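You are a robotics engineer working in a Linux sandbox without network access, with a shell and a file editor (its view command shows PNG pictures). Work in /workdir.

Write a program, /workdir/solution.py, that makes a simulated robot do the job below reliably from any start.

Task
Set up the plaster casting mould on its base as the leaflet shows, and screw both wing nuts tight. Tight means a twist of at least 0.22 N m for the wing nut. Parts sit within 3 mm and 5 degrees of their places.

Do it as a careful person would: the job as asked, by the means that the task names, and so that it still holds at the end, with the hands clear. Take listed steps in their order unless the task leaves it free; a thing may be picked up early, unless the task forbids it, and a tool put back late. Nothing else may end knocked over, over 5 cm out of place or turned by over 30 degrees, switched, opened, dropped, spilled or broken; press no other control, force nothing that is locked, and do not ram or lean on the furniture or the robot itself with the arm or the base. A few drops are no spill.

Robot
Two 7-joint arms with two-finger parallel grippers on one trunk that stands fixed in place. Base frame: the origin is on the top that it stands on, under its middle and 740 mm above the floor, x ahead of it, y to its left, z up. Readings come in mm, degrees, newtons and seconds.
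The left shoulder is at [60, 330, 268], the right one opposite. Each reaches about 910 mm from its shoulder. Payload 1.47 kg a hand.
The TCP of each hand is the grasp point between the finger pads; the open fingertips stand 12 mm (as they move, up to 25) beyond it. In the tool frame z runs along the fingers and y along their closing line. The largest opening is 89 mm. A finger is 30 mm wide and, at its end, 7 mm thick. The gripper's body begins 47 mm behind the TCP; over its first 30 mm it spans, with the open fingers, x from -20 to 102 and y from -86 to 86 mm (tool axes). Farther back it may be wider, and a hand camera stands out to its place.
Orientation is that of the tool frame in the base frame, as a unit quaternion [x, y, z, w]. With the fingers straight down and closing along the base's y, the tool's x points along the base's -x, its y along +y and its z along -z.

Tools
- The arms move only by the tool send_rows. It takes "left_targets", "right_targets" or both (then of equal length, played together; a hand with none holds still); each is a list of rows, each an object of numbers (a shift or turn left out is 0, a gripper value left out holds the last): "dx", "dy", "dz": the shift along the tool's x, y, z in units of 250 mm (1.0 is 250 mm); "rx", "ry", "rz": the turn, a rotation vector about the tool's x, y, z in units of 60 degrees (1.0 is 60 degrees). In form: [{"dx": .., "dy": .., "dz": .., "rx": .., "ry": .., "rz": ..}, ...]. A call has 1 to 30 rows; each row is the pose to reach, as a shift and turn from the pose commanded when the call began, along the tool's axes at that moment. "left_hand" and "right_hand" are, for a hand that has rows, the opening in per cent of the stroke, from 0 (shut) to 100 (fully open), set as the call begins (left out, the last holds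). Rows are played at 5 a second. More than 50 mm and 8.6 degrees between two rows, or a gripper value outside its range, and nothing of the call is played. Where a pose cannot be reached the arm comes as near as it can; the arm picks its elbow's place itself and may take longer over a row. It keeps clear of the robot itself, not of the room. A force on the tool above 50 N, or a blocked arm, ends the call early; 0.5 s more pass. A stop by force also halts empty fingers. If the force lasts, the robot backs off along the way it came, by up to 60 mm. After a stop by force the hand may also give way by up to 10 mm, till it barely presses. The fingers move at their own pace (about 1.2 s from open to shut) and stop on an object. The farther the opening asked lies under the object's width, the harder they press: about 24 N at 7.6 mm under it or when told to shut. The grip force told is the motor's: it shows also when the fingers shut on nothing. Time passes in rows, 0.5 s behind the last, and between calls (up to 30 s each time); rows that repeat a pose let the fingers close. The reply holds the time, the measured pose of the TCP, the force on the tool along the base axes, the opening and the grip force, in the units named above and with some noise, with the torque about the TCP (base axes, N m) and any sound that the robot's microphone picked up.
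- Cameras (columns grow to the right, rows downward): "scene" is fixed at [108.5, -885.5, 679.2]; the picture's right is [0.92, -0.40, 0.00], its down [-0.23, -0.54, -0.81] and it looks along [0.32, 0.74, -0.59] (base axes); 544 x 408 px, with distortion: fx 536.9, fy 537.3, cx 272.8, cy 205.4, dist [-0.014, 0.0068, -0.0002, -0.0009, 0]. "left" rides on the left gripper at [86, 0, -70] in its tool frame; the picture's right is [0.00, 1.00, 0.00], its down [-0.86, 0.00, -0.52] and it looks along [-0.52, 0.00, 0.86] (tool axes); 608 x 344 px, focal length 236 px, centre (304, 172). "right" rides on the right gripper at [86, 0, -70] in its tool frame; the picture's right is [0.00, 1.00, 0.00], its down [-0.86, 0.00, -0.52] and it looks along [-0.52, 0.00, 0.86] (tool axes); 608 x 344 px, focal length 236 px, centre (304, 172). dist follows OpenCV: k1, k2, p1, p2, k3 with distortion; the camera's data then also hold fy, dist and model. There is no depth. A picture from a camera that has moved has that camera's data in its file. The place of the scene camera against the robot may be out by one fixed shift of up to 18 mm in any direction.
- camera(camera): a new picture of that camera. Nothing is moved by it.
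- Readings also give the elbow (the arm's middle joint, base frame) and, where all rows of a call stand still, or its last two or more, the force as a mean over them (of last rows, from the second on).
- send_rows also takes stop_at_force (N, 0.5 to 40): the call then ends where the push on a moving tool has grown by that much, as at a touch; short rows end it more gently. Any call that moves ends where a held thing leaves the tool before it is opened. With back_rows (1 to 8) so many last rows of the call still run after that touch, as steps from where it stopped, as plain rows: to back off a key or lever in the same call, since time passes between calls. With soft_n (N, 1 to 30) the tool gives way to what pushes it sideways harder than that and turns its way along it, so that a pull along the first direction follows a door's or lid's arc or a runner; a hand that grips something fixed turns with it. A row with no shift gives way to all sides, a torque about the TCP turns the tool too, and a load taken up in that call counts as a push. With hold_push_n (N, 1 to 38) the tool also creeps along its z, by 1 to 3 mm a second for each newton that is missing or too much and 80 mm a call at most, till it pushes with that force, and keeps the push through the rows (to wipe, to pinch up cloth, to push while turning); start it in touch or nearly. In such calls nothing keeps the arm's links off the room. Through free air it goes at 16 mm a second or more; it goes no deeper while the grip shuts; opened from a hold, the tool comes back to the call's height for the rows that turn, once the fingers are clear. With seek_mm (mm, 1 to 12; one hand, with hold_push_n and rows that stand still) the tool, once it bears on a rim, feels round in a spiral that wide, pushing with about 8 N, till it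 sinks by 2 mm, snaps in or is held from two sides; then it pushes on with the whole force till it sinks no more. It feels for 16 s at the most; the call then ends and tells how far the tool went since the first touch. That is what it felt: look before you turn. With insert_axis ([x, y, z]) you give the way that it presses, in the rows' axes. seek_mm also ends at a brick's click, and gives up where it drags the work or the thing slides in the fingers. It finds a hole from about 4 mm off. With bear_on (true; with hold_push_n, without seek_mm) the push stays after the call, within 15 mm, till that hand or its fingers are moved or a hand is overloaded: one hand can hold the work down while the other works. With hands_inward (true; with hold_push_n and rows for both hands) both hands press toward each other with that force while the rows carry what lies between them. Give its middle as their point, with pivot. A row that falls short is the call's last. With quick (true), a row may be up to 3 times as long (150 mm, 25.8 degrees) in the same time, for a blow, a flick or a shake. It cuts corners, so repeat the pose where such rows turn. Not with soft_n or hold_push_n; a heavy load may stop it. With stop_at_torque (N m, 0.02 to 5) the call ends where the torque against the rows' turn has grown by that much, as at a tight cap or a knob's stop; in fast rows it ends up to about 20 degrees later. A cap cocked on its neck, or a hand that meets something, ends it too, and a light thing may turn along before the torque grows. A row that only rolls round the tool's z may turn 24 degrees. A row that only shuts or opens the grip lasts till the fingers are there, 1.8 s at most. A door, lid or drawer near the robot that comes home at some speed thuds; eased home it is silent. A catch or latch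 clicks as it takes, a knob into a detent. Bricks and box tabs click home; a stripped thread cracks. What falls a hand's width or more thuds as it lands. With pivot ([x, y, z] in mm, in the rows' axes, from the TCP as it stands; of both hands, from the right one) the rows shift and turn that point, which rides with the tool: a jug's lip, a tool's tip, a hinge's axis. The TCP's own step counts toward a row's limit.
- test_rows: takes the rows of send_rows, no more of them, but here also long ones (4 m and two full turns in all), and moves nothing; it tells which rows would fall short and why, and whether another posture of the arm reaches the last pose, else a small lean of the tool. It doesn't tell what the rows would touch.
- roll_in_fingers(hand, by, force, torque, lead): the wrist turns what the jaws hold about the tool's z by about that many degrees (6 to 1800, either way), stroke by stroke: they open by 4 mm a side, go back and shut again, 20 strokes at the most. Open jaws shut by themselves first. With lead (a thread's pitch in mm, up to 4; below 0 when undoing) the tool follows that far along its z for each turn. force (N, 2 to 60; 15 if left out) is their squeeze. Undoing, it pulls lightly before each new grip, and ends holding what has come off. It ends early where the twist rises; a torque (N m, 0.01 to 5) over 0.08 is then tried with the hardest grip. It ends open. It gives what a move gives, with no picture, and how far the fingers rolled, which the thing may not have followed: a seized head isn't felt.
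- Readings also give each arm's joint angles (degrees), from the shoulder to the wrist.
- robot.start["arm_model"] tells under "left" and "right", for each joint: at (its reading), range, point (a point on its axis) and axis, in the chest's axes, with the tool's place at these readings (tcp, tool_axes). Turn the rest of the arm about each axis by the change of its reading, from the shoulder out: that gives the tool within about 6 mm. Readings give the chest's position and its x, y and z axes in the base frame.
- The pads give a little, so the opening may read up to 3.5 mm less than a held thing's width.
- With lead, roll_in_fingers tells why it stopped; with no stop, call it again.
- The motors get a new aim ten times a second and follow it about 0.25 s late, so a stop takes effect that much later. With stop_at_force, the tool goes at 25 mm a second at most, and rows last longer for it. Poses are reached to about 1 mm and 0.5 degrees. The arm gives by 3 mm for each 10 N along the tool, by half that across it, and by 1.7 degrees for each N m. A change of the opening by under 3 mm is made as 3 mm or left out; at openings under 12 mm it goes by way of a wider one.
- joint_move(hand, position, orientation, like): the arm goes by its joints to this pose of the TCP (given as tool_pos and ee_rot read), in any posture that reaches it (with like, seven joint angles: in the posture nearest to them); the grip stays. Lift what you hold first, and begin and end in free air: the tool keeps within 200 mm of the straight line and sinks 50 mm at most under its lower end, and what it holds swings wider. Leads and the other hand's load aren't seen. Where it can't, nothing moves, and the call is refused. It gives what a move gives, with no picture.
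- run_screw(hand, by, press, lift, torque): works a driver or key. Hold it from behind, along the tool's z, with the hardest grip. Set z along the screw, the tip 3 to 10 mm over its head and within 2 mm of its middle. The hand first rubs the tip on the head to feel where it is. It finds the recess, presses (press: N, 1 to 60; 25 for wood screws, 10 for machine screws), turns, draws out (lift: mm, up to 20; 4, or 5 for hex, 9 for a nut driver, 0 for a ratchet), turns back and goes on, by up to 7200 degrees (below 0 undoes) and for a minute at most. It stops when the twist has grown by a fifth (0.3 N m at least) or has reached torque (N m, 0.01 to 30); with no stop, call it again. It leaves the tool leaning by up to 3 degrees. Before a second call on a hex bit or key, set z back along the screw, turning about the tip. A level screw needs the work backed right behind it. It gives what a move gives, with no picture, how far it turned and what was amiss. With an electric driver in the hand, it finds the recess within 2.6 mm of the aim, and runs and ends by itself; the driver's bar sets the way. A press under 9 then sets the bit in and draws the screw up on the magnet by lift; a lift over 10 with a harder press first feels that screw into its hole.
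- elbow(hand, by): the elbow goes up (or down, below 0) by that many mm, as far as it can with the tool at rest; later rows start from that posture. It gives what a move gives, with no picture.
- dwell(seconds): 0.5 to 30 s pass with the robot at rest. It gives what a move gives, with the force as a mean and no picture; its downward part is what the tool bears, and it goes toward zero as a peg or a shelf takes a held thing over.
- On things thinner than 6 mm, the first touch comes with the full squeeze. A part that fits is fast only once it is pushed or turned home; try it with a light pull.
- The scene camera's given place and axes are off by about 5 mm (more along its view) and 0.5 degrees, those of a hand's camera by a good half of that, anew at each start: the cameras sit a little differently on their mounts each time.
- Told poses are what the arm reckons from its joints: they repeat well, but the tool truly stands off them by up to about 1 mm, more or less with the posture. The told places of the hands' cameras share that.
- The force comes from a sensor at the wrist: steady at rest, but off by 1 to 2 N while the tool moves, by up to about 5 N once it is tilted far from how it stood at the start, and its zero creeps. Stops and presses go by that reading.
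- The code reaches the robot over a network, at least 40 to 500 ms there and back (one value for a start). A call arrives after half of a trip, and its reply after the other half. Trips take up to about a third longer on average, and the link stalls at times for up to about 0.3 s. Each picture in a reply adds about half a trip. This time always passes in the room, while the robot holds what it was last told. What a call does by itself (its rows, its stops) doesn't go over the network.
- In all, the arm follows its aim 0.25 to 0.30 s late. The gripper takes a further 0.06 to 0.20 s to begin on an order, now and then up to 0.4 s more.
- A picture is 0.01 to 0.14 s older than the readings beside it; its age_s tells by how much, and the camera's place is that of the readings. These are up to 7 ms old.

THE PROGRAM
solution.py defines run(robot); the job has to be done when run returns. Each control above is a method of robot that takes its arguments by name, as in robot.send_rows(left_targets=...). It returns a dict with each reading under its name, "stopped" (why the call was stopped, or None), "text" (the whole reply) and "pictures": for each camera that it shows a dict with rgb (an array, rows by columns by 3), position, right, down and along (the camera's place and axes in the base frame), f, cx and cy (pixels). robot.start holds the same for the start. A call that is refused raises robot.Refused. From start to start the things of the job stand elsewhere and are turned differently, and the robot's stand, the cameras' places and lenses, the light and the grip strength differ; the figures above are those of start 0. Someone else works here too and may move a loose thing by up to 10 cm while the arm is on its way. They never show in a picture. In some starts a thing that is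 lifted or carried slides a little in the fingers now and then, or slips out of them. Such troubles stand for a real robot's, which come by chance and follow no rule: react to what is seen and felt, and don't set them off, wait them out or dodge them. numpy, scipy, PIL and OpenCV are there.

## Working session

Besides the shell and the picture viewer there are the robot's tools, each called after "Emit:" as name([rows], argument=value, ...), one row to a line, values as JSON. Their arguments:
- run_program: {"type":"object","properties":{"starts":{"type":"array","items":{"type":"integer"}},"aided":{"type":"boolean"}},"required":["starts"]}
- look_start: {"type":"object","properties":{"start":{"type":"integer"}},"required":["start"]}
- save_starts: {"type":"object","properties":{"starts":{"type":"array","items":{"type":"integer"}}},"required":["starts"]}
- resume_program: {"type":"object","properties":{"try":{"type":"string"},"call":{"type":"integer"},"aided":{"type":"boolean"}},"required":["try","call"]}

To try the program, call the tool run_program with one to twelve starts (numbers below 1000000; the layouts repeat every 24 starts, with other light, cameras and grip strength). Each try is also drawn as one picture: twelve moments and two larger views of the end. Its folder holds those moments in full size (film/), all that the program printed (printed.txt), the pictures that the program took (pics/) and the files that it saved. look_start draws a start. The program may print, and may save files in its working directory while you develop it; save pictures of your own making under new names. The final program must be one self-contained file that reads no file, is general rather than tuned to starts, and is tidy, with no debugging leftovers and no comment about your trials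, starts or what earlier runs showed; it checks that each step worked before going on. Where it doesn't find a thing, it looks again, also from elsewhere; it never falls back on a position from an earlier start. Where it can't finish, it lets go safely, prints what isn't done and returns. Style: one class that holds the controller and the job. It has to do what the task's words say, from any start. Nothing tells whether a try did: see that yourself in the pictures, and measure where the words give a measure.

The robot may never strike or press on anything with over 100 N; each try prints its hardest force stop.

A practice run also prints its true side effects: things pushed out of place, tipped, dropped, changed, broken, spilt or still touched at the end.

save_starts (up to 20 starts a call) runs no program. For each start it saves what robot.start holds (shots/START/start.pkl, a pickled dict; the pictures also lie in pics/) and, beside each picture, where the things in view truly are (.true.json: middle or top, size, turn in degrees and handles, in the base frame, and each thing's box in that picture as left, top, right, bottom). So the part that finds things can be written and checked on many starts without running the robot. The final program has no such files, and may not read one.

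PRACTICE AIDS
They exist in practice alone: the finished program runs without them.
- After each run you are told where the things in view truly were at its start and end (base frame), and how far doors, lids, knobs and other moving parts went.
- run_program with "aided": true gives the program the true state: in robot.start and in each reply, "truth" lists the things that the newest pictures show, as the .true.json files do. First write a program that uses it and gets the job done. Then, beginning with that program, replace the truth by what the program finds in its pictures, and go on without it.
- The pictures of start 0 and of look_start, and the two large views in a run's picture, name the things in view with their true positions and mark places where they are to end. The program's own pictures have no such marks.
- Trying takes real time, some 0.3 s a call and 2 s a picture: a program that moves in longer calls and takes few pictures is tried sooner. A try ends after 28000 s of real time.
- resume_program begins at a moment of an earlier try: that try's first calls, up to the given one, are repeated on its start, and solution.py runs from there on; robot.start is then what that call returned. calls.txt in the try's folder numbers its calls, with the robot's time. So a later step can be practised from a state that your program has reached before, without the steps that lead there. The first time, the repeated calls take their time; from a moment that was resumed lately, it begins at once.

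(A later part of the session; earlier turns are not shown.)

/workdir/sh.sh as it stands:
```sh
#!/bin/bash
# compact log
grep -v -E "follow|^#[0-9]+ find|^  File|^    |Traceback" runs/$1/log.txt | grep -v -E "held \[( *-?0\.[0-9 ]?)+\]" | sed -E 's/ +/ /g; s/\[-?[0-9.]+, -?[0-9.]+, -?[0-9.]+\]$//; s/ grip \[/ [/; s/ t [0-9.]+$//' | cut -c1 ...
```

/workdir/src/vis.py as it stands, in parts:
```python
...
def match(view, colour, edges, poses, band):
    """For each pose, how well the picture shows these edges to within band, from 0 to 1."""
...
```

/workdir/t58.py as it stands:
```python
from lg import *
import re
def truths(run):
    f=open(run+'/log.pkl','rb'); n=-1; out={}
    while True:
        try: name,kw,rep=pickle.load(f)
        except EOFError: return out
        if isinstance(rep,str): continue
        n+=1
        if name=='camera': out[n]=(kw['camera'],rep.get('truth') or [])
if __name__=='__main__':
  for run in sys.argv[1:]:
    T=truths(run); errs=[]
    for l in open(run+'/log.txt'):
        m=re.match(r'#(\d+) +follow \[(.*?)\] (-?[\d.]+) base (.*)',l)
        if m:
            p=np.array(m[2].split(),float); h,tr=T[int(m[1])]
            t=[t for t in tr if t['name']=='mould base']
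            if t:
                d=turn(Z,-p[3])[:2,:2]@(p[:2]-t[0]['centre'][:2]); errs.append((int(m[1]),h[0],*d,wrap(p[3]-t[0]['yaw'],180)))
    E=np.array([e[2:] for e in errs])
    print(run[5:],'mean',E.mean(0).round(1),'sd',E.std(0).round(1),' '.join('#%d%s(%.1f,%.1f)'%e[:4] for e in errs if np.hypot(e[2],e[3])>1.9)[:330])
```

```bash
cd /workdir && for s in 111; do echo "== $s"; ./sh.sh 033_start$s 420 | head -24; done; grep -n "INSPECT\|Setback" runs/033_start111/log.txt | head -20 | cut -c1-150
```

```text
== 111

TAKE blue mould right [ 25. -0. 25. 0. -0. 180.] gap 69 cost 10.8 #33 |  REFUSED joint_move it found no way there; nothing moved
TAKE blue mould right [25. 0. 25. 0. -0. 0.] gap 69 cost 11.4 #35 |  REFUSED joint_move it found no way there; nothing moved
TAKE blue mould left [25. 0. 25. 0. -0. 0.] gap 69 cost 12.3 #36 | #53 peck 6.8  | #57 peck 6.7  | #61 peck 6.7  | #65 peck 5.2  | #69 peck 6.8  | #73 peck 6.6  | #77 peck 6.7  | #81 peck 5.8  | #85 peck 6.8  | #89 peck 6.8  | #93 peck 6.8  | #97 peck 0.9  | #101 OK[-3.2 -1. 1.3 -0.1 -0.2 -0.1] q0.70
TAKE pink mould left [-0. 0. 31. 0. -0. 0.] gap 69 cost 11.6 #101 | #119 peck 5.4  | #123 peck 6.1  | #127 peck 6.4  | #131 peck 6.6  | #135 peck 6.6  | #139 peck 3.7  | #143 OK[-1.4 -0.7 0.9 -0. 0.1 0.1] q0.66
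TAKE long board left [ 0. -0. 54. 0. -0. 180.] gap 31 cost 6.4 #143 | #157 held [ 0.4 0.1 0.7 0. -4. -0. ] | #159 held [-0.3 -0.3 2.4 0. 3.9 0.1] | #161 peck 0.5  | #164 OK[-0.2 0.1 0.3 0. 0.3 0. ] q0.48
TAKE long board left [ 0. -0. 54. 0. -0. 180.] gap 31 cost 6.4 #164 | #184 peck 3.6  | #185 firm -0.4  | #188 OK[ 1.6 -0.7 0.6 -0.1 0.2 -0.2] q0.49
TAKE long board left [ 0. -0. 54. 0. -0. 180.] gap 31 cost 5.4 #188 | #202 held [ 1.1 0. 3.3 0. -0.2 -0. ] | #208 peck 5.5  | #209 firm 4.4  | #210 wiggle 0.5  | #213 OK[ 0.4 0.1 0.2 0.1 0.5 -0. ] q0.51
TAKE end board right [ 29. -0. 49. 0. -0. 180.] gap 31 cost 10.7 #213 | #230 FIND base [218.5 -80.1 0.4 3.6] tilt0 0.61 [0.61 0.61] | #232 peck 19.2  | #233 firm -0.5  | #236 OK[-0.8 0.8 0.4 -0. -0.3 -0.2] q0.61
TAKE end board right [ 29. -0. 49. 0. -0. 180.] gap 31 cost 9.3 #236 | #254 peck 19.9  | #255 firm 19.1  | #257 held [-0.9 0. 1.4 0. 2.8 0. ] | #259 peck 20.6  | #260 firm 20.2  | #266 peck -0.2  | #269 OK[-0.8 -1.1 0.2 0. -0.4 -0. ] q0.63
TAKE clamp right [ 6. 0. 59. 0. -0. 0.] gap 46 cost 7.9 #269 | #283 held [ 0.2 0. 1.5 -0. 1.8 0.1] | #287 peck 69.0  | #288 seek 66.7  |  #289 t=530.8 send_rows ['right hand out of reach, approached as far as the arm can: row 4 (row 4: joint 4 at its end (1 is at the shoulder); by | #289 seek -0.0  | #292 OK[-0.3 -0.1 5.2 -0. -0.8 -0.6] q0.34 | #292 LOSE clamp [ 103.5 -149.2 18.5 4.5] | Setback: the clamp doesn't see
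TAKE clamp right [ 6. -0. 59. 0. -0. 180.] gap 46 cost 6.2 #306 | #319 held [ 0.7 0.5 1.6 0.1 -4.9 -0.7] | #321 held [-0.2 -0.4 1.1 0. 1.7 0.7] | #323 peck 0.8  | #326 OK[ 0. -0. -0.7 0.1 0.5 -0.4] q0.73
TAKE wing nut right [ 0. 17. 8. -90. 0. -0.] gap 38 cost 5.6 #326 | #339 held [ 0.4 1.8 -0. -0. -0. 1. ]
TAKE wing nut right [ 0. 17. 16. -69. 69. 69.] gap 58 cost 4.9 #345 |  REFUSED joint_move it found no way there; nothing moved
TAKE wing nut right [-0. 0. 27. 0. -0. 0.] gap 38 cost 14.2 #366 |  #377 t=718.9 joint_move ['heard: thud', 'stopped (right hand): the held thing left the tool; the commanded pose is now the measured one'] | #377 LOSE wing nut [180.9 45.3 227.7 -79.6] | Setback: the wing nut slipped out of the fingers | #391 FIND wing nut [192.9 66.9 -0. 95.4] tilt0 0.76 [0.76 0.76]
TAKE wing nut right [ 0. -0. 27. 0. -0. 180.] gap 38 cost 15.6 #391 | #407 held [-2. 0.3 2.3 -0. 1.6 -0.8] | #409 peck 6.6  | #410 seek 6.1  |  #411 t=797.8 send_rows ['the right tool went since the first touch: [1.2, -1.0, -8.6]', 'stopped in row 4 (right hand): it sank and bears again, or i | #411 seek -2.5  | #412 stroke [ 104.2 -148.8 104.2 -56.1] [-0.3, -1.4, 4.5] [-0.05, 0.08, 0.04] 16.1 | #417 stroke [ 105. -1
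TAKE wing nut right [ -0. 17. 16. -69. 69. 69.] gap 58 cost 4.7 #514 | #530 held [ 0.1 0.1 -0. -0. -0. 1. ]
TAKE wing nut right [-0. 0. 27. 0. -0. 0.] gap 38 cost 5.5 #534
TAKE wing nut right [ 0. -0. 27. 0. -0. 180.] gap 38 cost 5.5 #540 | #553 held [ 0.1 -1.3 0. -0. 0. 0.9] | #555 held [ 0.6 0.3 0. -0. -0. 1. ] | #557 peck 7.7  | #558 seek 5.1  |  #559 t=1060.1 send_rows ['the right tool went since the first touch: [-2.4, 2.8, -0.4]', 'stopped in row 4 (right hand): it sank and bears again, or  | #559 seek -0.7  | #560 stroke [ 327. -129.6 103.5 -53.5] [-0.6, 0.0, 3.4] [-0.08, 0.0, 0
162:Setback: the clamp doesn't seem to sit in its place
166:#306 INSPECT [0.82 0.81 0.85 0.76 0.8 ]
193:Setback: the wing nut slipped out of the fingers
299:#712 INSPECT [0.22 0.4  0.29 0.37 0.41 0.29 0.52]
306:Setback: a part is out of its place
312:#752 INSPECT [0.72]
314:#764 INSPECT [0.8]
318:Setback: the long board is not to be seen
324:Setback: the long board is not to be seen
330:Setback: the long board is not to be seen
334:Setback: the long board is not to be seen
338:Setback: the long board is not to be seen
347:#988 INSPECT [0.83]
349:#1000 INSPECT [0.76]
353:#1014 INSPECT [0.81]
354:Setback: the long board is out of its place, and other parts hold it down
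355:Setback: the long board is out of its place, and other parts hold it down
356:Setback: the long board is out of its place, and other parts hold it down
357:Setback: the long board is out of its place, and other parts hold it down
358:Setback: the long board is out of its place, and other parts hold it down
```

```bash
cd /workdir && for s in 153 115; do echo "== $s"; ./sh.sh 033_start$s 300 | head -24; done; cat t53.py; cat lg.py
```

```text
== 153

TAKE blue mould left [ -8. -0. 29. -31. -0. 177.] gap 69 cost 9.7 #33 | #46 held [-1.1 0. -0.1 -0. 0. -0. ] | #50 peck -0.2  | #54 OK[ 0.6 -0.8 1.1 -0. -0.2 0. ] q0.74
TAKE pink mould left [ 0. -0. 31. 0. -0. 180.] gap 69 cost 11.6 #54 | #68 held [-0.7 0. 1.2 -0. 0. -0.1] | #72 peck 1.4  | #76 OK[ 0.7 1.1 1.1 -0. 0.1 0. ] q0.72
TAKE long board left [ 0. -0. 54. 0. -0. 180.] gap 31 cost 6.4 #76 | #90 held [-1.1 0.1 -0. 0. 0. -0.1] | #94 peck 0.1  | #97 OK[ 1. 0.2 1.2 -0. -0.2 -0.3] q0.49
TAKE long board left [ 0. -0. 54. 0. -0. 180.] gap 31 cost 6.4 #97 | #111 held [-1.2 -0.1 5.8 -0. 0.4 -0. ] | #120 peck 0.1  | #123 OK[ 0.8 0.2 0.7 0. 0. -0.2] q0.47
TAKE long board left [ 0. -0. 54. 0. -0. 180.] gap 31 cost 5.4 #123 | #137 held [-1.3 0. 0. 0. -0. -0.1] | #143 peck 0.0  | #146 OK[ 1. -0.2 0.6 0. 0.3 0.3] q0.58
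TAKE end board right [ 29. -0. 49. 0. -0. 180.] gap 31 cost 10.5 #146 | #161 held [-1.1 0. -0.1 0. 0.6 0.2] | #163 held [ 0.3 -0.1 2.1 0. 3.4 0.1] | #165 peck 42.0  | #169 peck 42.8  | #173 peck 21.5  | #174 firm 18.3  | #176 held [-2.4 0.3 -0. -0. -0. -0.1] | #178 peck 38.9  | #182 peck 39.1  | #18
TAKE end board right [ 29. -0. 49. 0. -0. 180.] gap 31 cost 9.1 #213 | #233 peck -1.0  | #236 OK[ 0.9 -0.3 0.1 -0.1 -0.2 0.1] q0.58
TAKE clamp right [ 6. 0. 59. 0. -0. 0.] gap 46 cost 5.6 #236 | #254 peck 69.5  | #255 seek 69.5  |  #256 t=525.6 send_rows ['the right tool went since the first touch: [-2.8, 0.4, -70.0]'] | #256 seek -0.7  | #259 OK[ 0.7 0.3 0.1 0. -0.3 0.1] q0.64
TAKE clamp right [ 6. 0. 59. 0. -0. 0.] gap 46 cost 6.7 #259 | #277 peck 68.0  | #278 seek 62.5  | #279 firm -1.3  | #282 OK[ 0.1 0.3 0.1 -0. -0. 0. ] q0.61
TAKE wing nut right [ -0. 17. 16. -69. 69. 69.] gap 58 cost 4.8 #282 | #296 held [-1. 0. -0. 0. 0. 1.]
TAKE wing nut right [-0. 0. 27. 0. -0. 0.] gap 38 cost 5.7 #302 | #319 peck -0.5  | #320 stroke [ 326.1 -137.9 104.4 -16.7] [-5.4, 0.7, 1.8] [-0.01, 0.2, 0.01] 15.9 | #325 stroke [ 326.2 -138.3 103. -16.7] [-2.3, 2.0, 2.9] [-0.03, 0.08, 0.02] 15.9 | #330 stroke [ 326.6 -138. 102.1 -17. ] [-2.2, 1.5,
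TAKE wing nut right [ -0. 17. 16. -69. 69. 69.] gap 58 cost 4.9 #407 | #421 held [-0.2 -0. -0. -0. -0. 1.1] | #423 held [-0.1 0.3 -0. -0. -0. 1. ]
TAKE wing nut left [ 0. -0. 27. 0. -0. 180.] gap 38 cost 6.7 #427 | #441 held [-1.1 -0. -0. -0. 0. 0.5] | #443 held [ 0.4 -0.2 0. 0. -1.3 0.4] | #445 peck -1.1  | #446 stroke [ 111.8 -72.5 104.2 -136.7] [-2.7, -1.9, 5.1] [0.13, -0.01, 0.04] 15.9 | #451 stroke [ 113.2 -71.1 103.4 -136.2] [1.1, 0.6, 2
== 115

TAKE blue mould left [ 0. -0. 25. 0. -0. 180.] gap 69 cost 9.5 #33
TAKE blue mould left [-25. -0. 25. 0. -0. 180.] gap 69 cost 14.5 #35 | #52 peck 0.8  | #56 OK[ 2.3 0.7 0.6 0. 0.2 -0.2] q0.76
TAKE pink mould left [-0. 0. 31. 0. -0. 0.] gap 69 cost 11.6 #56 | #70 held [-1.6 0. -0.2 -0. -0.2 0. ] | #72 held [-0.1 -0. 3.4 0. 0.2 -0. ] | #74 peck 4.0  | #78 OK[-1.2 0.8 0.7 -0. -0.3 0.1] q0.68
TAKE long board left [ 0. -0. 54. 0. -0. 180.] gap 31 cost 6.4 #78 | #92 held [-0.2 0. 10.7 0. -0.5 -0.1] | #99 peck 1.1  | #102 OK[ 0.9 -0. 0.3 0. 0.1 -0.2] q0.62
TAKE long board left [ 0. -0. 54. 0. -0. 180.] gap 31 cost 6.4 #102 | #122 peck 1.0  | #125 OK[ 1. 0.1 0.6 0. 0.1 -0.1] q0.55
TAKE long board left [ 0. -0. 54. 0. -0. 180.] gap 31 cost 5.4 #125 | #139 held [-0.4 0.1 0.4 -0. -1. -0.1] | #145 peck 4.0  | #146 firm 3.4  | #147 wiggle 3.3  | #149 held [-0.3 -0.1 2.7 0. 0.2 0.1] | #153 peck 1.5  | #156 OK[ 2.3 0.1 0.4 0. -0.3 -0. ] q0.55
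TAKE end board right [ 29. -0. 49. 0. -0. 180.] gap 31 cost 10.6 #156 | #171 held [-0.5 -0.1 1.4 0. 2.7 -0.1] | #175 peck 23.7  | #176 firm -0.7  | #179 OK[-0.9 -1.2 0.3 -0. -0.1 -0. ] q0.46
TAKE end board right [ 29. -0. 49. 0. -0. 180.] gap 22 cost 10.5 #179 | #194 held [ 0.5 -0. -0.3 0. 1.2 -0. ] | #196 peck 21.1  | #197 firm 20.6  | #201 peck 21.8  | #202 firm 20.8  | #204 held [ 0.1 -0. 0.7 0. 1.3 -0. ] | #206 peck 20.6  | #207 firm -1.4  | #210 OK[-1. -0.2 0.2 0. -0.1 0.1] q0.56
TAKE clamp right [ 6. -0. 59. 0. -0. 180.] gap 46 cost 5.6 #210 | #224 held [ 0.6 0. 3.7 0. -2.9 -0.4] | #228 peck -0.0  | #231 OK[ 0.4 -0.4 -0.2 0.1 0.2 -0. ] q0.66
TAKE clamp right [ 6. -0. 59. 0. -0. 180.] gap 46 cost 5.9 #231 | #245 held [ 1.4 0. 3.6 0. -2.1 -0.4] | #249 peck -0.3  | #252 OK[ 0.7 -0.5 -0.1 0.3 -0.4 0.3] q0.58
TAKE wing nut right [ -0. 16. 16. -70. 70. 69.] gap 58 cost 5.2 #252 | #259 FIND wing nut [481.7 130.2 8.3 15.9] tilt91 0.64 [0.63 0.31]
TAKE wing nut right [ 0. -0. 27. 0. -0. 180.] gap 38 cost 5.5 #272 | #289 peck -0.2  | #290 stroke [ 276.8 -230.6 104.9 -75. ] [-1.0, -0.3, 4.1] [0.06, 0.06, 0.02] 15.8 | #295 stroke [ 276.9 -230.8 102.7 -75.5] [1.2, 1.5, 2.7] [0.12, 0.07, 0.01] 15.1 | #300 stroke [ 276.8 -230. 102.9 -75.3] [0.9, 1.
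TAKE wing nut left [ 0. 16. 16. -69. 69. 69.] gap 58 cost 5.8 #392
TAKE wing nut left [ 0. -0. 27. 0. -0. 180.] gap 38 cost 5.5 #413 | #430 peck 8.3  | #431 seek 7.6  |  #432 t=823.1 send_rows ['the left tool went since the first touch: [-1.0, -0.1, -7.8]', 'stopped in row 4 (left hand): it sank and bears again, or is | #432 seek -0.4  | #433 stroke [ 219.9 -13.2 1
from t48 import *
run=sys.argv[1]; a,b=map(int,sys.argv[2:4])
job,V=views_of(short('runs/'+run,b+30)); calib(job,V)
W=[v for v in V if a<=v.n<=b]
print([ (t['name'],t['centre'],t['yaw'],t['tilt'],t['foot_top_z']) for t in W[0].truth if sys.argv[4] in t['name']])
tile([draw(v,crop=False,scale=1.25,gamma=1.4) for v in W[:4]],2)
import pickle,time,json,glob,sys,os
exec(open('src/vis.py').read()+open('src/arm.py').read()+open('src/job.py').read())
np.set_printoptions(precision=2,suppress=True,linewidth=200)
def load(run):
    out=[]; f=open(os.path.join(run if '/' in run else 'runs/'+run,'log.pkl'),'rb')
    while True:
        try: name,kw,rep=pickle.load(f)
        except EOFError: return out
        if isinstance(rep,dict) and rep.get('pictures'):
            for p in rep['pictures'].values(): p['rgb']=cv2.imdecode(p['rgb'],1)
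        out.append((name,kw,rep))
class Fake:
    class Refused(Exception): pass
    def __init__(s,log): s.log=log; s.i=1; s.start=log[0][2]; s.n=0; s.truth=s.start.get('truth')
    def __getattr__(s,name):
        def call(**kw):
            n,k,rep=s.log[s.i]; s.i+=1; s.n+=1
            assert n==name,(n,name,s.i)
            if isinstance(rep,str): raise s.Refused(rep)
            if name=='camera': s.truth=rep.get('truth')
            return rep
        return call
def views_of(log,misfit=None):
    job=MouldSetter(Fake(log)); out=[]; last=log[0][2]
    for i,(n,kw,rep) in enumerate(log):
        if n=='camera':
            h=kw['camera']
            if h not in job.bench: job.bench[h]=bench_colour([rep['pictures'][h],log[0][2]['pictures'][h]])
            v=make_view(rep['pictures'][h],job.bench[h],job.camera[h],(misfit or job.misfit)[h],last[h+'_finger_gap']); v.hand=h; v.truth=rep.get('truth'); v.i=i; v.n=sum(not isinstance(r[2],str) for r in log[1:i+1]); out.append(v)
        elif isinstance(rep,dict) and 'left_finger_gap' in rep: last=rep
    return job,out
def draw(view,items=(),scale=3,crop=True,pad=20,gamma=1.2,size=None,blockers=()):
    im=np.clip(255*(view.rgb[...,::-1]/255)**(1/gamma),0,255).astype(np.uint8)
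    P=[]
    for shape,pose in items:
        p,a,o,*_=edges_in_view(view,shape,pose,blockers)
        P.append((project(view,carry(pose,p)),o))
    lo=np.array([0,0]);hi=np.array(im.shape[1::-1])
    if crop and P:
        allp=np.vstack([p for p,o in P])
        if len(allp): lo=np.maximum(allp.min(0)-pad,0).astype(int); hi=np.minimum(allp.max(0)+pad,hi).astype(int)
    if size: scale=min(size[0]/(hi-lo)[0],size[1]/(hi-lo)[1])
    im=cv2.resize(im[lo[1]:hi[1],lo[0]:hi[0]],None,fx=scale,fy=scale,interpolation=cv2.INTER_CUBIC)
    for p,o in P:
        for q,k in zip(p,o):
            c=((q-lo+0.5)*scale-0.5); cv2.circle(im,(int(round(c[0])),int(round(c[1]))),1 if scale>2 else 0,(255,255,0) if k else (255,0,255),-1)
    if size:
        out=np.zeros((size[1],size[0],3),np.uint8); h,w=min(im.shape[0],size[1]),min(im.shape[1],size[0]); out[:h,:w]=im[:h,:w]; im=out
    return im
def tile(ims,cols,out='v/a.png',labels=None):
    ims=[i.copy() for i in ims]
    if labels:
        for i,l in zip(ims,labels): cv2.putText(i,str(l),(3,12),0,0.42,(0,255,255),1)
    while len(ims)%cols: ims.append(ims[0]*0)
    cv2.imwrite(out,np.vstack([np.hstack(ims[i:i+cols]) for i in range(0,len(ims),cols)]))
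def ps(T): return np.r_[T[:3,3],heading(T)]

TNAME={'mould base':'base','pink bead mould':'pink','blue dentil mould':'blue','long board':'long','end board':'end','clamp block':'clamp','wing nut':'nut','mould leaflet':'leaflet'}
def true_pose(t):
    n=TNAME.get(t['name']); c=t['centre']; z=t['foot_top_z'][0]
    T=shift(c[0],c[1],z)@turn(Z,t['yaw'])
    if n=='clamp': T=T@shift(-16)
    if n=='nut' and t['tilt']>80: T=T@shift(0,10,8)@turn(X,90)
    return n,T
def all_truth(V):
    d={}
    for v in V:
        for t in v.truth or []: d[(t['name'],tuple(t['centre']))]=t
    return [true_pose(t) for t in d.values() if t['name'] in TNAME]

def calib(job,V,verbose=False):
    for h in HANDS:
        W=[v for v in V[:6] if v.hand==h]; job.adjust(h,W,rough_misfit(W))
    if verbose: print(*[step_of(job.misfit[h]).round(1) for h in HANDS])
    for v in V: v.pose=v.told@job.misfit[v.hand]
    p=locate_resting(V[:6],FOOT,propose(V[:6],FOOT,np.eye(4),((0,-680),(620,400)),1)[0],())
    for h in HANDS:
        job.adjust(h,[v for v in V[:12] if v.hand==h],job.misfit[h],Record(kind=FOOT,pose=p))
    for v in V: v.pose=v.told@job.misfit[v.hand]
    return {h:p for h in HANDS}

def fat(d): return Record(**dict(d,maps={},tones=[np.float32(t) for t in d['tones']],rgb=np.float32(d['rgb']),light=np.float32(d['rgb'])**GAMMA,clear=np.float32(d['clear'])))
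KN={k.name:k for k in KINDS}
def dataset(which,pat='*'):
    for f in sorted(glob.glob('data/%s.pkl'%pat)):
        for row in pickle.load(open(f,'rb'))[which]:
            yield tuple(fat(x) if isinstance(x,dict) and 'rgb' in x else KN[x] if i==1 else x for i,x in enumerate(row))

def staged(run):
    """a job after take_stock, cached"""
    log=load(run); job,V=views_of(log); job.overview=V[:6]; f='data/stock_%s.pk'%os.path.basename(run)
    if not os.path.exists(f):
        calib(job,V)
        job.fixtures=[(LEAFLET,p) for p in find_leaflets(V[:6])]
        job.spot(job.base)
        for part in job.parts: job.spot(part)
        pickle.dump((job.misfit,[p for s,p in job.fixtures],job.base.pose,[p.pose for p in job.parts]),open(f,'wb'))
    job.misfit,leaf,job.base.pose,P=pickle.load(open(f,'rb'))
    for v in V: v.pose=v.told@job.misfit[v.hand]
    for p,q in zip(job.parts,P): p.pose=q
    job.fixtures=[(LEAFLET,p) for p in leaf]+[(RACK, raised(p.pose, 0)) for p in job.parts if p.kind in (LONG, END) and p.pose is not None]
    return job,V
```

```bash
cd /workdir && grep -E "base|TAKE|Setb|INSPECT" runs/033_start111/log.txt | sed -E 's/ +/ /g' | cut -c1-90 | awk 'NR<=6 || /TAKE|Setb|INSP/ || NR%3==0' | head -75; python t58.py runs/033_start111 2>&1 | cut -c1-400 | head
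```

```text
#14 find base [ 220.5 -137.8 0.1 3.4] tilt0 0.76 [0.54 0.53]
TAKE blue mould right grip [ 25. -0. 25. 0. -0. 180.] gap 69 cost 10.8 #33
TAKE blue mould right grip [25. 0. 25. 0. -0. 0.] gap 69 cost 11.4 #35
TAKE blue mould left grip [25. 0. 25. 0. -0. 0.] gap 69 cost 12.3 #36
#49 follow [ 224.5 -136.7 0.1 3.4] 0.00 base [0.76 0.73 0.34]
#51 follow [ 224.5 -136.5 0.1 3.3] -0.01 base [0.79 0.77 0.67]
#63 follow [ 225.5 -136.7 0.1 3.2] 0.07 base [0.87 0.79 0.66]
#75 follow [ 225.1 -135.9 0.1 3.6] 0.14 base [0.88 0.83 0.74]
#87 follow [ 225.5 -135.5 0.2 3.6] 0.11 base [0.9 0.81 0.79]
#101 follow [ 225.6 -136.4 0.2 3.6] 0.00 base [0.79 0.79 0.76]
TAKE pink mould left grip [-0. 0. 31. 0. -0. 0.] gap 69 cost 11.6 #101
#117 follow [ 225.2 -137.2 0.2 3.4] 0.00 base [0.75 0.73 0.48]
#129 follow [ 221.7 -138.6 0.3 3.3] 0.07 base [0.73 0.68 0.67]
#143 follow [ 222.4 -137.7 0.3 3.3] 0.00 base [0.81 0.81 0.81]
TAKE long board left grip [ 0. -0. 54. 0. -0. 180.] gap 31 cost 6.4 #143
#159 follow [ 223.4 -136.7 0.3 3.4] -0.00 base [0.79 0.78 0.78]
TAKE long board left grip [ 0. -0. 54. 0. -0. 180.] gap 31 cost 6.4 #164
#178 follow [ 224.2 -137.1 0.4 3.3] 0.00 base [0.76 0.76 0.51]
TAKE long board left grip [ 0. -0. 54. 0. -0. 180.] gap 31 cost 5.4 #188
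#213 follow [ 222.5 -137.9 0.5 3.5] 0.00 base [0.8 0.8 0.56]
TAKE end board right grip [ 29. -0. 49. 0. -0. 180.] gap 31 cost 10.7 #213
#230 FIND base [218.5 -80.1 0.4 3.6] tilt0 0.61 [0.61 0.61]
TAKE end board right grip [ 29. -0. 49. 0. -0. 180.] gap 31 cost 9.3 #236
#257 follow [ 222. -138.7 0.5 3.4] 0.02 base [0.78 0.35 0.31]
TAKE clamp right grip [ 6. 0. 59. 0. -0. 0.] gap 46 cost 7.9 #269
#292 follow [ 216.1 -140.3 0.4 4.5] 0.52 base [0.71 0.26 0.15]
Setback: the clamp doesn't seem to sit in its place
#306 INSPECT [0.82 0.81 0.85 0.76 0.8 ]
TAKE clamp right grip [ 6. -0. 59. 0. -0. 180.] gap 46 cost 6.2 #306
#326 follow [ 215.8 -140. 0.3 4.5] 0.00 base [0.79 0.28 0.2 ]
TAKE wing nut right grip [ 0. 17. 8. -90. 0. -0.] gap 38 cost 5.6 #326
TAKE wing nut right grip [ 0. 17. 16. -69. 69. 69.] gap 58 cost 4.9 #345
TAKE wing nut right grip [-0. 0. 27. 0. -0. 0.] gap 38 cost 14.2 #366
Setback: the wing nut slipped out of the fingers
TAKE wing nut right grip [ 0. -0. 27. 0. -0. 180.] gap 38 cost 15.6 #391
#405 follow [ 215.6 -140.5 0.4 4.6] 0.08 base [0.81 0.26 0.2 ]
TAKE wing nut right grip [ -0. 17. 16. -69. 69. 69.] gap 58 cost 4.7 #514
TAKE wing nut right grip [-0. 0. 27. 0. -0. 0.] gap 38 cost 5.5 #534
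TAKE wing nut right grip [ 0. -0. 27. 0. -0. 180.] gap 38 cost 5.5 #540
#553 follow [ 216.1 -140.6 0.3 4.1] 0.00 base [0.78 0.38 0.3 ]
#696 follow [ 219. -136.7 0.3 2.8] 0.06 base [0.45 0.43 0.27]
#712 INSPECT [0.22 0.4 0.29 0.37 0.41 0.29 0.52]
Setback: a part is out of its place
#752 INSPECT [0.72]
#764 INSPECT [0.8]
Setback: the long board is not to be seen
Setback: the long board is not to be seen
Setback: the long board is not to be seen
Setback: the long board is not to be seen
Setback: the long board is not to be seen
#988 INSPECT [0.83]
#1000 INSPECT [0.76]
#1014 INSPECT [0.81]
Setback: the long board is out of its place, and other parts hold it down
Setback: the long board is out of its place, and other parts hold it down
Setback: the long board is out of its place, and other parts hold it down
Setback: the long board is out of its place, and other parts hold it down
Setback: the long board is out of its place, and other parts hold it down
Setback: the long board is out of its place, and other parts hold it down
Setback: the long board is out of its place, and other parts hold it down
Setback: the long board is out of its place, and other parts hold it down
Setback: the long board is out of its place, and other parts hold it down
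Setback: the long board is out of its place, and other parts hold it down
Setback: the long board is out of its place, and other parts hold it down
Setback: the long board is out of its place, and other parts hold it down
033_start111 mean [ 1.2 -0.9  0.2] sd [1.8 2.3 1.1] #49l(2.5,0.2) #51l(2.5,0.4) #55l(4.1,0.2) #59l(3.9,-0.0) #63l(3.5,0.1) #67l(3.4,0.2) #71l(3.2,0.6) #75l(3.2,0.9) #79l(3.1,1.0) #83l(3.1,-0.1) #87l(3.5,0.3) #91l(3.5,0.0) #95l(2.9,0.1) #101l(3.6,-0.6) #115l(3.2,-1.1) #117l(3.1,-1.4) #121l(3.3,-1.5) #125l(3.2,-1.6) #129l(-0.4,-2.6) #133l(-0.4,-2.4) #137l(-0.3,-2.6) #178l(2.1,-1.2)
```

```bash
cd /workdir && grep -E "twist|stroke" runs/033_start111/log.txt | tail -22 | sed -E 's/ +/ /g' | cut -c1-120; for r in runs/031_* runs/033_*; do echo -n "$r: "; python - $r <<'E'
import sys,re,numpy as np
L=open(sys.argv[1]+'/log.txt').read().split('\n'); out=''
for l in L:
    if l.startswith('TAKE wing'): out+=' |'
    m=re.match(r'#\d+ twist \[(.*)\]',l)
    if m: out+=' %.2f'%np.mean([float(x) for x in m.group(1).split()])
print(re.sub(r'( \|)+',' |',out))
E
done
```

```text
#639 stroke [ 326.3 -130. 99.7 94.5] [0.6, 0.6, 0.7] [-0.06, 0.05, 0.02] 15.6
#643 twist [ 0. -0.01 0. -0.01]
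#644 stroke [ 326.4 -130. 99.6 86.1] [3.6, 0.1, 0.5] [-0.1, 0.05, -0.03] 15.2
#648 twist [-0.04 -0.04 -0.06 -0.04]
#649 stroke [ 326.3 -130. 99.7 78.7] [0.5, 0.1, 0.5] [-0.05, 0.06, 0.28] 15.2
#653 twist [0.12 0.17 0.06 0.09]
#654 stroke [ 326.4 -130.1 99.7 71. ] [3.5, -1.1, 0.6] [-0.13, -0.16, 0.39] 15.2
#658 twist [0.26 0.2 0.22 0.23]
#659 stroke [ 326.1 -130.2 99.7 65.7] [0.8, 0.6, 0.4] [-0.12, -0.05, 0.28] 15.6
#663 twist [0.2 0.27 0.22 0.2 ]
#664 stroke [ 325.9 -130.1 99.7 60.3] [0.9, -0.1, 0.2] [-0.17, -0.06, 0.51] 15.6
#668 twist [0.36 0.26 0.24 0.3 ]
#669 stroke [ 325.9 -130.2 99.8 57.7] [0.8, -0.8, 0.4] [-0.29, -0.07, 0.52] 15.6
#673 twist [0.32 0.37 0.31 0.35]
#674 stroke [ 326.2 -130. 99.8 54.1] [2.0, 0.9, 0.3] [-0.31, 0.05, 0.35] 15.6
#678 twist [0.24 0.27 0.22 0.3 ]
#679 stroke [ 325.3 -130.5 99.9 50.2] [0.1, -0.9, 0.5] [-0.2, 0.04, 0.38] 15.6
#683 twist [0.27 0.23 0.3 0.18]
#684 stroke [ 325.3 -130.2 99.9 45.8] [-1.6, -0.5, 0.2] [-0.19, 0.08, 0.43] 15.6
#688 twist [0.36 0.24 0.25 0.2 ]
#689 stroke [ 325.6 -130.7 100. 42.2] [0.3, -0.6, 0.5] [-0.28, 0.05, 0.64] 16.1
#693 twist [0.4 0.43 0.33 0.29]
runs/031_start110:  | -0.06 -0.08 0.12 0.26 0.29 0.32 0.34 |
runs/031_start111:  | -0.01 -0.04 -0.09 0.27 0.35 0.29 0.34 0.38
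runs/031_start112:  | 0.00 0.10 0.11 0.24 0.25 0.30 0.45 |
runs/031_start126:  | 0.01 -0.01 -0.04 0.17 0.41 |
runs/031_start146:  | -0.05 -0.09 0.16 0.20 0.31 0.36 | -0.02 0.10 0.14 0.23 0.30 0.34 0.39
runs/031_start148:  | -0.01 0.06 0.13 0.23 0.25 0.27 0.34 0.36 | -0.03 -0.07 0.04 0.27 0.31 0.31 0.35
runs/031_start153:  |
runs/031_start155:  | -0.01 -0.02 -0.05 0.34 0.33 0.42 | -0.05 -0.08 0.00 0.23 0.27 0.32 0.41
runs/033_start110: 
runs/033_start111:  | -0.02 0.06 0.14 0.19 0.27 0.32 0.36 0.39 | 0.03 0.07 0.05 0.02 -0.01 -0.05 0.11 0.23 0.22 0.29 0.34 0.26 0.24 0.26 0.36
runs/033_start112: 
runs/033_start114: 
runs/033_start115:  | -0.03 -0.06 0.08 0.27 0.25 0.30 0.30 0.38 | 0.04 -0.02 -0.06 0.17 0.33 0.36
runs/033_start116: 
runs/033_start126:  | -0.06 0.12 0.25 0.17 0.22 0.29 0.40 |
runs/033_start153:  | -0.04 0.07 0.15 0.18 0.38 | -0.05 -0.07 -0.07 0.30 0.25 0.29 0.38
```

```bash
cd /workdir && cat tr.py; python tr.py 033_start126 497 531 right | cut -c1-200; python t53.py 033_start126 501 527 nut | cut -c1-400
```

```text
from lg import *
def trace(run,a,b,hand,j=False):
    n=0
    for name,kw,rep in load(run)[1:]:
        if isinstance(rep,str): continue
        n+=1
        if a<=n<=b:
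            if name=='camera': print(n,'cam',[(t['name'][:6],t['centre'],t['yaw'],t['tilt']) for t in rep.get('truth') or [] if 'nut' in t['name'] or 'base' in t['name']])
            else:
                R=Rotation.from_quat(rep[hand+'_ee_rot']).as_matrix(); rows=kw.get(hand+'_targets')
                r=(np.array(list(rows[-1].values()))*np.repeat([250,60],3)).round(1) if rows else ''
                print(n,name[:5],r,rep[hand+'_tool_pos'],'yaw %.1f tilt %.1f'%(heading(R),np.degrees(np.arccos(-R[2,2]))),rep[hand+'_finger_gap'],rep[hand+'_wrist_force'],rep[hand+'_wrist_torque'][2],(rep['stopped'] or '')[:40],np.round(rep[hand+'_joint angles']) if j else '')
if __name__=='__main__': trace(sys.argv[1],int(sys.argv[2]),int(sys.argv[3]),sys.argv[4],len(sys.argv)>5)
497 send_ [  0.   -0.  -55.1  -0.    0.    0. ] [327.3, -93.3, 210.1] yaw 81.7 tilt 0.4 46.4 [-0.6, -0.4, -1.1] -0.02  
498 joint  [270.6, -194.0, 210.0] yaw 50.6 tilt 0.2 46.4 [-1.2, -0.7, -0.3] 0.0  
[('wing nut', [327.0, -94.0, 82.0], 103.0, 0, [72.0, 92.0]), ('wing nut', [268.0, -198.0, 8.0], 140.0, 90, [-6.0, 21.0])]Traceback (most recent call last):
  File "/workdir/tr.py", line 13, in <module>
    if __name__=='__main__': trace(sys.argv[1],int(sys.argv[2]),int(sys.argv[3]),sys.argv[4],len(sys.argv)>5)
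                             ~~~~~^^^^^^^^^^^^^^^^^^^^^^^^^^^^^^^^^^^^^^^^^^^^^^^^^^^^^^^^^^^^^^^^^^^^^^^^^^^
  File "/workdir/tr.py", line 10, in trace
    R=Rotation.from_quat(rep[hand+'_ee_rot']).as_matrix(); rows=kw.get(hand+'_targets')
                         ~~~^^^^^^^^^^^^^^^^
KeyError: 'right_ee_rot'
```

```bash
cd /workdir && sed -i "s/            else:\n                R=/XX/" tr.py && python - <<'E'
s=open('/workdir/tr.py').read()
s=s.replace("            else:\n                R=","            elif name=='test_rows': print(n,'test',rep['text'][:150])\n            else:\n                R=")
open('/workdir/tr.py','w').write(s)
E
python tr.py 033_start126 499 531 right | grep -v joint | cut -c1-170
```

```text
499 test every row is in reach
500 send_ [0. 0. 0. 0. 0. 0.] [271.4, -193.3, 210.1] yaw 50.7 tilt 0.2 58.5 [-0.9, -0.4, -0.8] 0.0  
501 cam [('mould ', [223.0, -52.0, 44.0], -22.0, 0), ('wing n', [327.0, -94.0, 82.0], 103.0, 0), ('wing n', [268.0, -198.0, 8.0], 140.0, 90)]
502 send_ [  0.5   0.7 148.8  -0.    0.    0.7] [271.9, -194.3, 60.6] yaw 50.2 tilt 0.3 58.5 [-0.5, -0.4, -0.5] 0.0  
503 cam [('mould ', [223.0, -52.0, 44.0], -22.0, 0), ('wing n', [327.0, -94.0, 82.0], 103.0, 0), ('wing n', [268.0, -198.0, 8.0], 140.0, 90)]
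504 send_ [-0.5  0.1 -0.  -0.   0.   0.3] [272.1, -194.2, 61.0] yaw 49.5 tilt 0.3 58.5 [-1.2, -0.4, -0.5] 0.0  
505 send_ [-0.  -0.  33.1 -0.   0.  -0. ] [272.0, -194.5, 27.7] yaw 49.7 tilt 0.3 58.5 [-1.1, -0.7, -0.8] 0.0  
506 send_ [0. 0. 0. 0. 0. 0.] [273.8, -192.6, 32.5] yaw 49.7 tilt 0.2 24.2 [-2.6, 0.3, 10.4] -0.01  
507 send_ [0. 0. 0. 0. 0. 0.] [273.8, -192.7, 33.0] yaw 49.7 tilt 0.3 58.5 [-0.7, -0.4, -1.0] 0.0  
508 send_ [   0.6    0.3 -177.5   -0.     0.    -0. ] [271.9, -194.7, 205.2] yaw 49.7 tilt 0.3 58.5 [-0.9, -0.7, -1.0] -0.01  
510 send_ [0. 0. 0. 0. 0. 0.] [220.6, -207.4, 224.7] yaw 0.0 tilt 20.1 88.9 [-0.5, -0.6, -0.7] 0.04  
511 cam [('mould ', [223.0, -52.0, 44.0], -22.0, 0), ('wing n', [327.0, -94.0, 82.0], 103.0, 0), ('wing n', [273.0, -199.0, 8.0], 131.0, 90)]
513 cam [('mould ', [223.0, -52.0, 44.0], -22.0, 0), ('wing n', [327.0, -94.0, 82.0], 103.0, 0), ('wing n', [273.0, -199.0, 8.0], 131.0, 90)]
515 cam [('mould ', [223.0, -52.0, 44.0], -22.0, 0), ('wing n', [327.0, -94.0, 82.0], 103.0, 0), ('wing n', [273.0, -199.0, 8.0], 131.0, 90)]
517 cam [('mould ', [223.0, -52.0, 44.0], -22.0, 0), ('wing n', [327.0, -94.0, 82.0], 103.0, 0), ('wing n', [273.0, -199.0, 8.0], 131.0, 90)]
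519 cam [('mould ', [223.0, -52.0, 44.0], -22.0, 0), ('wing n', [327.0, -94.0, 82.0], 103.0, 0), ('wing n', [273.0, -199.0, 8.0], 131.0, 90)]
521 cam [('mould ', [223.0, -52.0, 44.0], -22.0, 0), ('wing n', [327.0, -94.0, 82.0], 103.0, 0), ('wing n', [273.0, -199.0, 8.0], 131.0, 90)]
523 test every row is in reach
524 send_ [0. 0. 0. 0. 0. 0.] [271.0, -201.2, 210.3] yaw -49.0 tilt 0.6 22.6 [-0.4, -0.4, -0.9] 0.0  
525 cam [('mould ', [223.0, -52.0, 44.0], -22.0, 0), ('wing n', [327.0, -94.0, 82.0], 103.0, 0), ('wing n', [273.0, -199.0, 8.0], 131.0, 90)]
526 send_ [ -0.6   2.2 149.    0.2   0.    3.2] [270.3, -201.0, 61.3] yaw -52.1 tilt 0.6 22.6 [-0.1, -0.3, -0.6] -0.01  
527 cam [('mould ', [223.0, -52.0, 44.0], -22.0, 0), ('wing n', [327.0, -94.0, 82.0], 103.0, 0), ('wing n', [273.0, -199.0, 8.0], 131.0, 90)]
528 send_ [ 0.3  1.6 -0.   0.7 -0.1 -5.2] [269.8, -201.7, 60.6] yaw -47.0 tilt 1.3 22.6 [-0.8, -0.5, -0.8] -0.01  
529 send_ [-0.   0.  35.8 -0.  -0.  -0. ] [270.4, -201.5, 28.3] yaw -47.2 tilt 1.3 22.6 [-0.7, -0.9, -0.6] 0.0 stopped in row 12 (right hand): the forc 
530 send_ [   0.    -4.9 -181.6   -0.     0.     0. ] [269.9, -202.1, 210.5] yaw -47.2 tilt 1.5 22.6 [-0.4, -0.3, -0.9] -0.01  
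```

View /workdir/v/a.png

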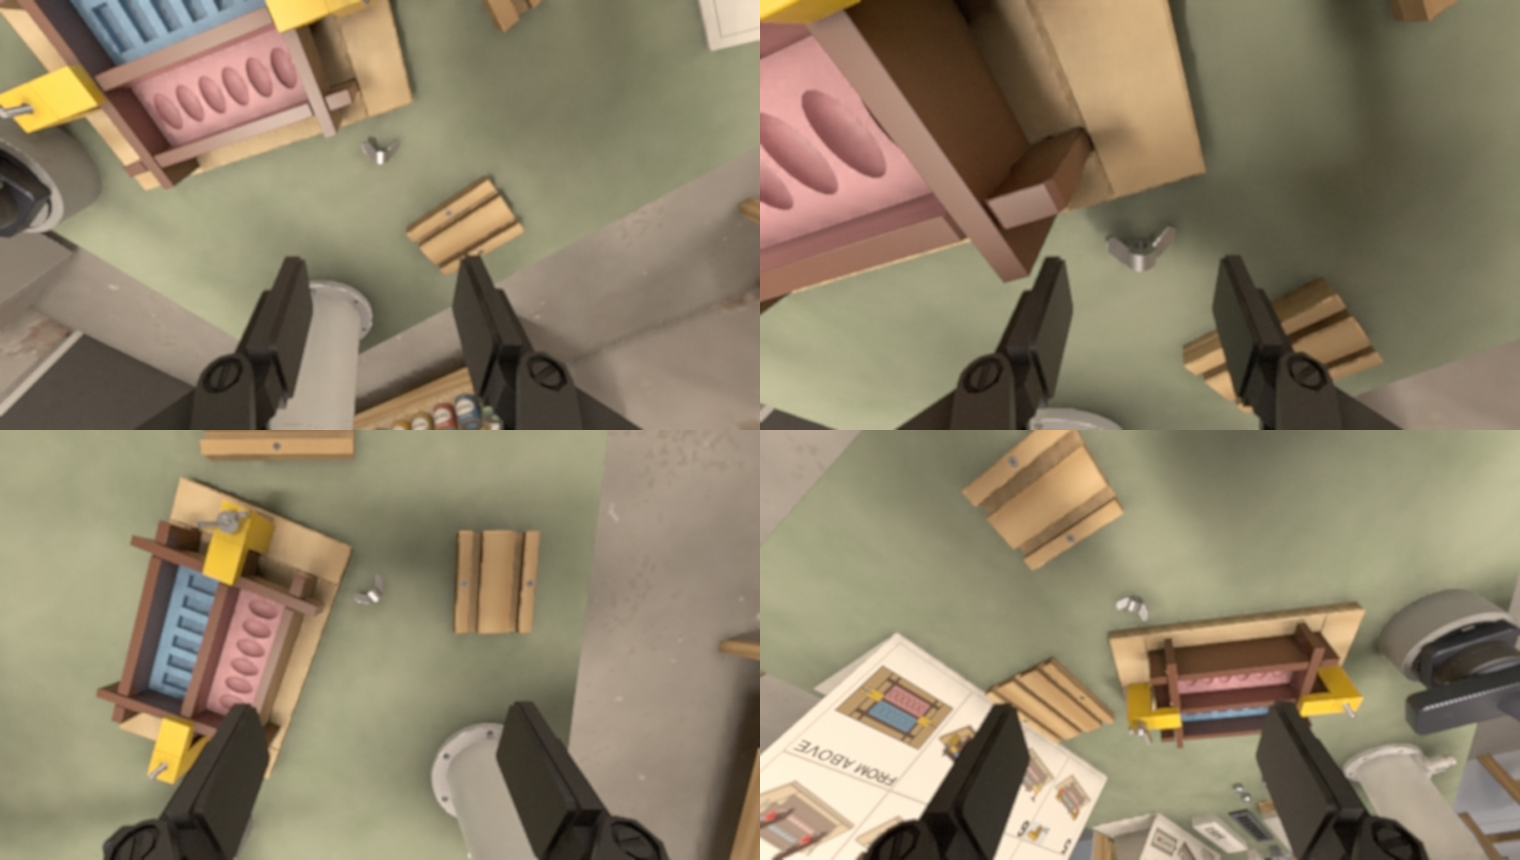

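```bash
cd /workdir && cat mk2.py | head -50; ls data | head -60; cat t48.py | head -30
```

```text
"""dump the base-follow events of runs"""
from lg import *
import io,contextlib
def thin(v):
    d=dict(vars(v)); d.pop('maps'); d.pop('light'); d['rgb']=np.float16(d['rgb']); d['tones']=[np.float16(t) for t in d['tones']]; d['clear']=np.uint8(d['clear']); return d
for run in sys.argv[1:]:
    ns={}; exec(open('runs/%s/solution.py'%run).read(),ns); rows=[]
    class J(ns['MouldSetter']):
        def picture(s,h):
            v=super().picture(h); v.truth=s.robot.truth; v.n=s.robot.n; return v
        def follow(s,part,views):
            before=part.pose; others=s.obstacles(part); seated=[(p.kind.name,p.seat) for p in s.parts if p.seat is not None]
            super().follow(part,views)
            if part is s.base: rows.append(dict(views=[thin(v) for v in views],before=before,after=part.pose,others=others,seated=seated))
    j=J(Fake(load(run)))
    try:
        with contextlib.redirect_stdout(io.StringIO()): j.do_job()
    except Exception as e: print(run,repr(e)[:80])
    pickle.dump(rows,open('data/base_%s.pk'%run,'wb')); print(run,len(rows))
017_start1.pkl
017_start12.pkl
017_start5.pkl
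017_start8.pkl
fall_028_start103_156.pk
fall_028_start106_127.pk
fall_028_start111_251.pk
fall_028_start111_576.pk
fall_028_start112_142.pk
fall_028_start112_204.pk
fall_028_start113_223.pk
fall_028_start113_246.pk
fall_028_start124_379.pk
fall_028_start126_066.pk
fall_028_start126_457.pk
state_031_start126_405.pk
stock_014_start0.pk
stock_014_start15.pk
stock_014_start17.pk
stock_014_start8.pk
stock_015_start25.pk
stock_015_start27.pk
stock_015_start29.pk
stock_015_start30.pk
stock_015_start34.pk
stock_015_start38.pk
stock_015_start42.pk
stock_015_start43.pk
stock_015_start44.pk
stock_015_start46.pk
stock_027_start106.pk
from lg import *
def short(run,n=45):
    out=[]; f=open(run+'/log.pkl','rb')
    for _ in range(n):
        try: name,kw,rep=pickle.load(f)
        except EOFError: break
        if isinstance(rep,dict) and rep.get('pictures'):
            for p in rep['pictures'].values(): p['rgb']=cv2.imdecode(p['rgb'],1)
        out.append((name,kw,rep))
    return out
if __name__=='__main__':
  for run in sys.argv[1:]:
    job,V=views_of(short(run)); V=V[:12]; calib(job,V)
    T=all_truth(V); K={'pink':PINK,'blue':BLUE,'base':FOOT,'clamp':BLOCK}
    T=[(K[n],p) for n,p in T if n in K]
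    for h in HANDS:
        W=[v for v in V if v.hand==h]
        fs=np.concatenate([finger_equations(v,1.5)[2] for v in W]).mean()
        likely=np.array([6,6,6,1,1,1]); total=step_of(job.misfit[h])/likely
        for reach in (7,4,3,2,1.5):
            for v in W: v.pose=v.told@nudge(total*likely)
            eq=[all_equations(W,k,p,[(STUDS,p)] if k is FOOT else [],reach) for k,p in T]
            e,w,s,bp,bc=map(np.concatenate,zip(*eq)); S=bc*likely
            total+=np.linalg.solve(S.T@(S*w[:,None])+np.eye(6),S.T@(e*w)-total)
        d=total*likely-step_of(job.misfit[h]); print(run[14:],h[0],'fs %.2f'%fs,'d %.1f %.1f'%(length(d[:3]),length(d[3:])),'%.2f'%s.mean(),end=' | ')
```

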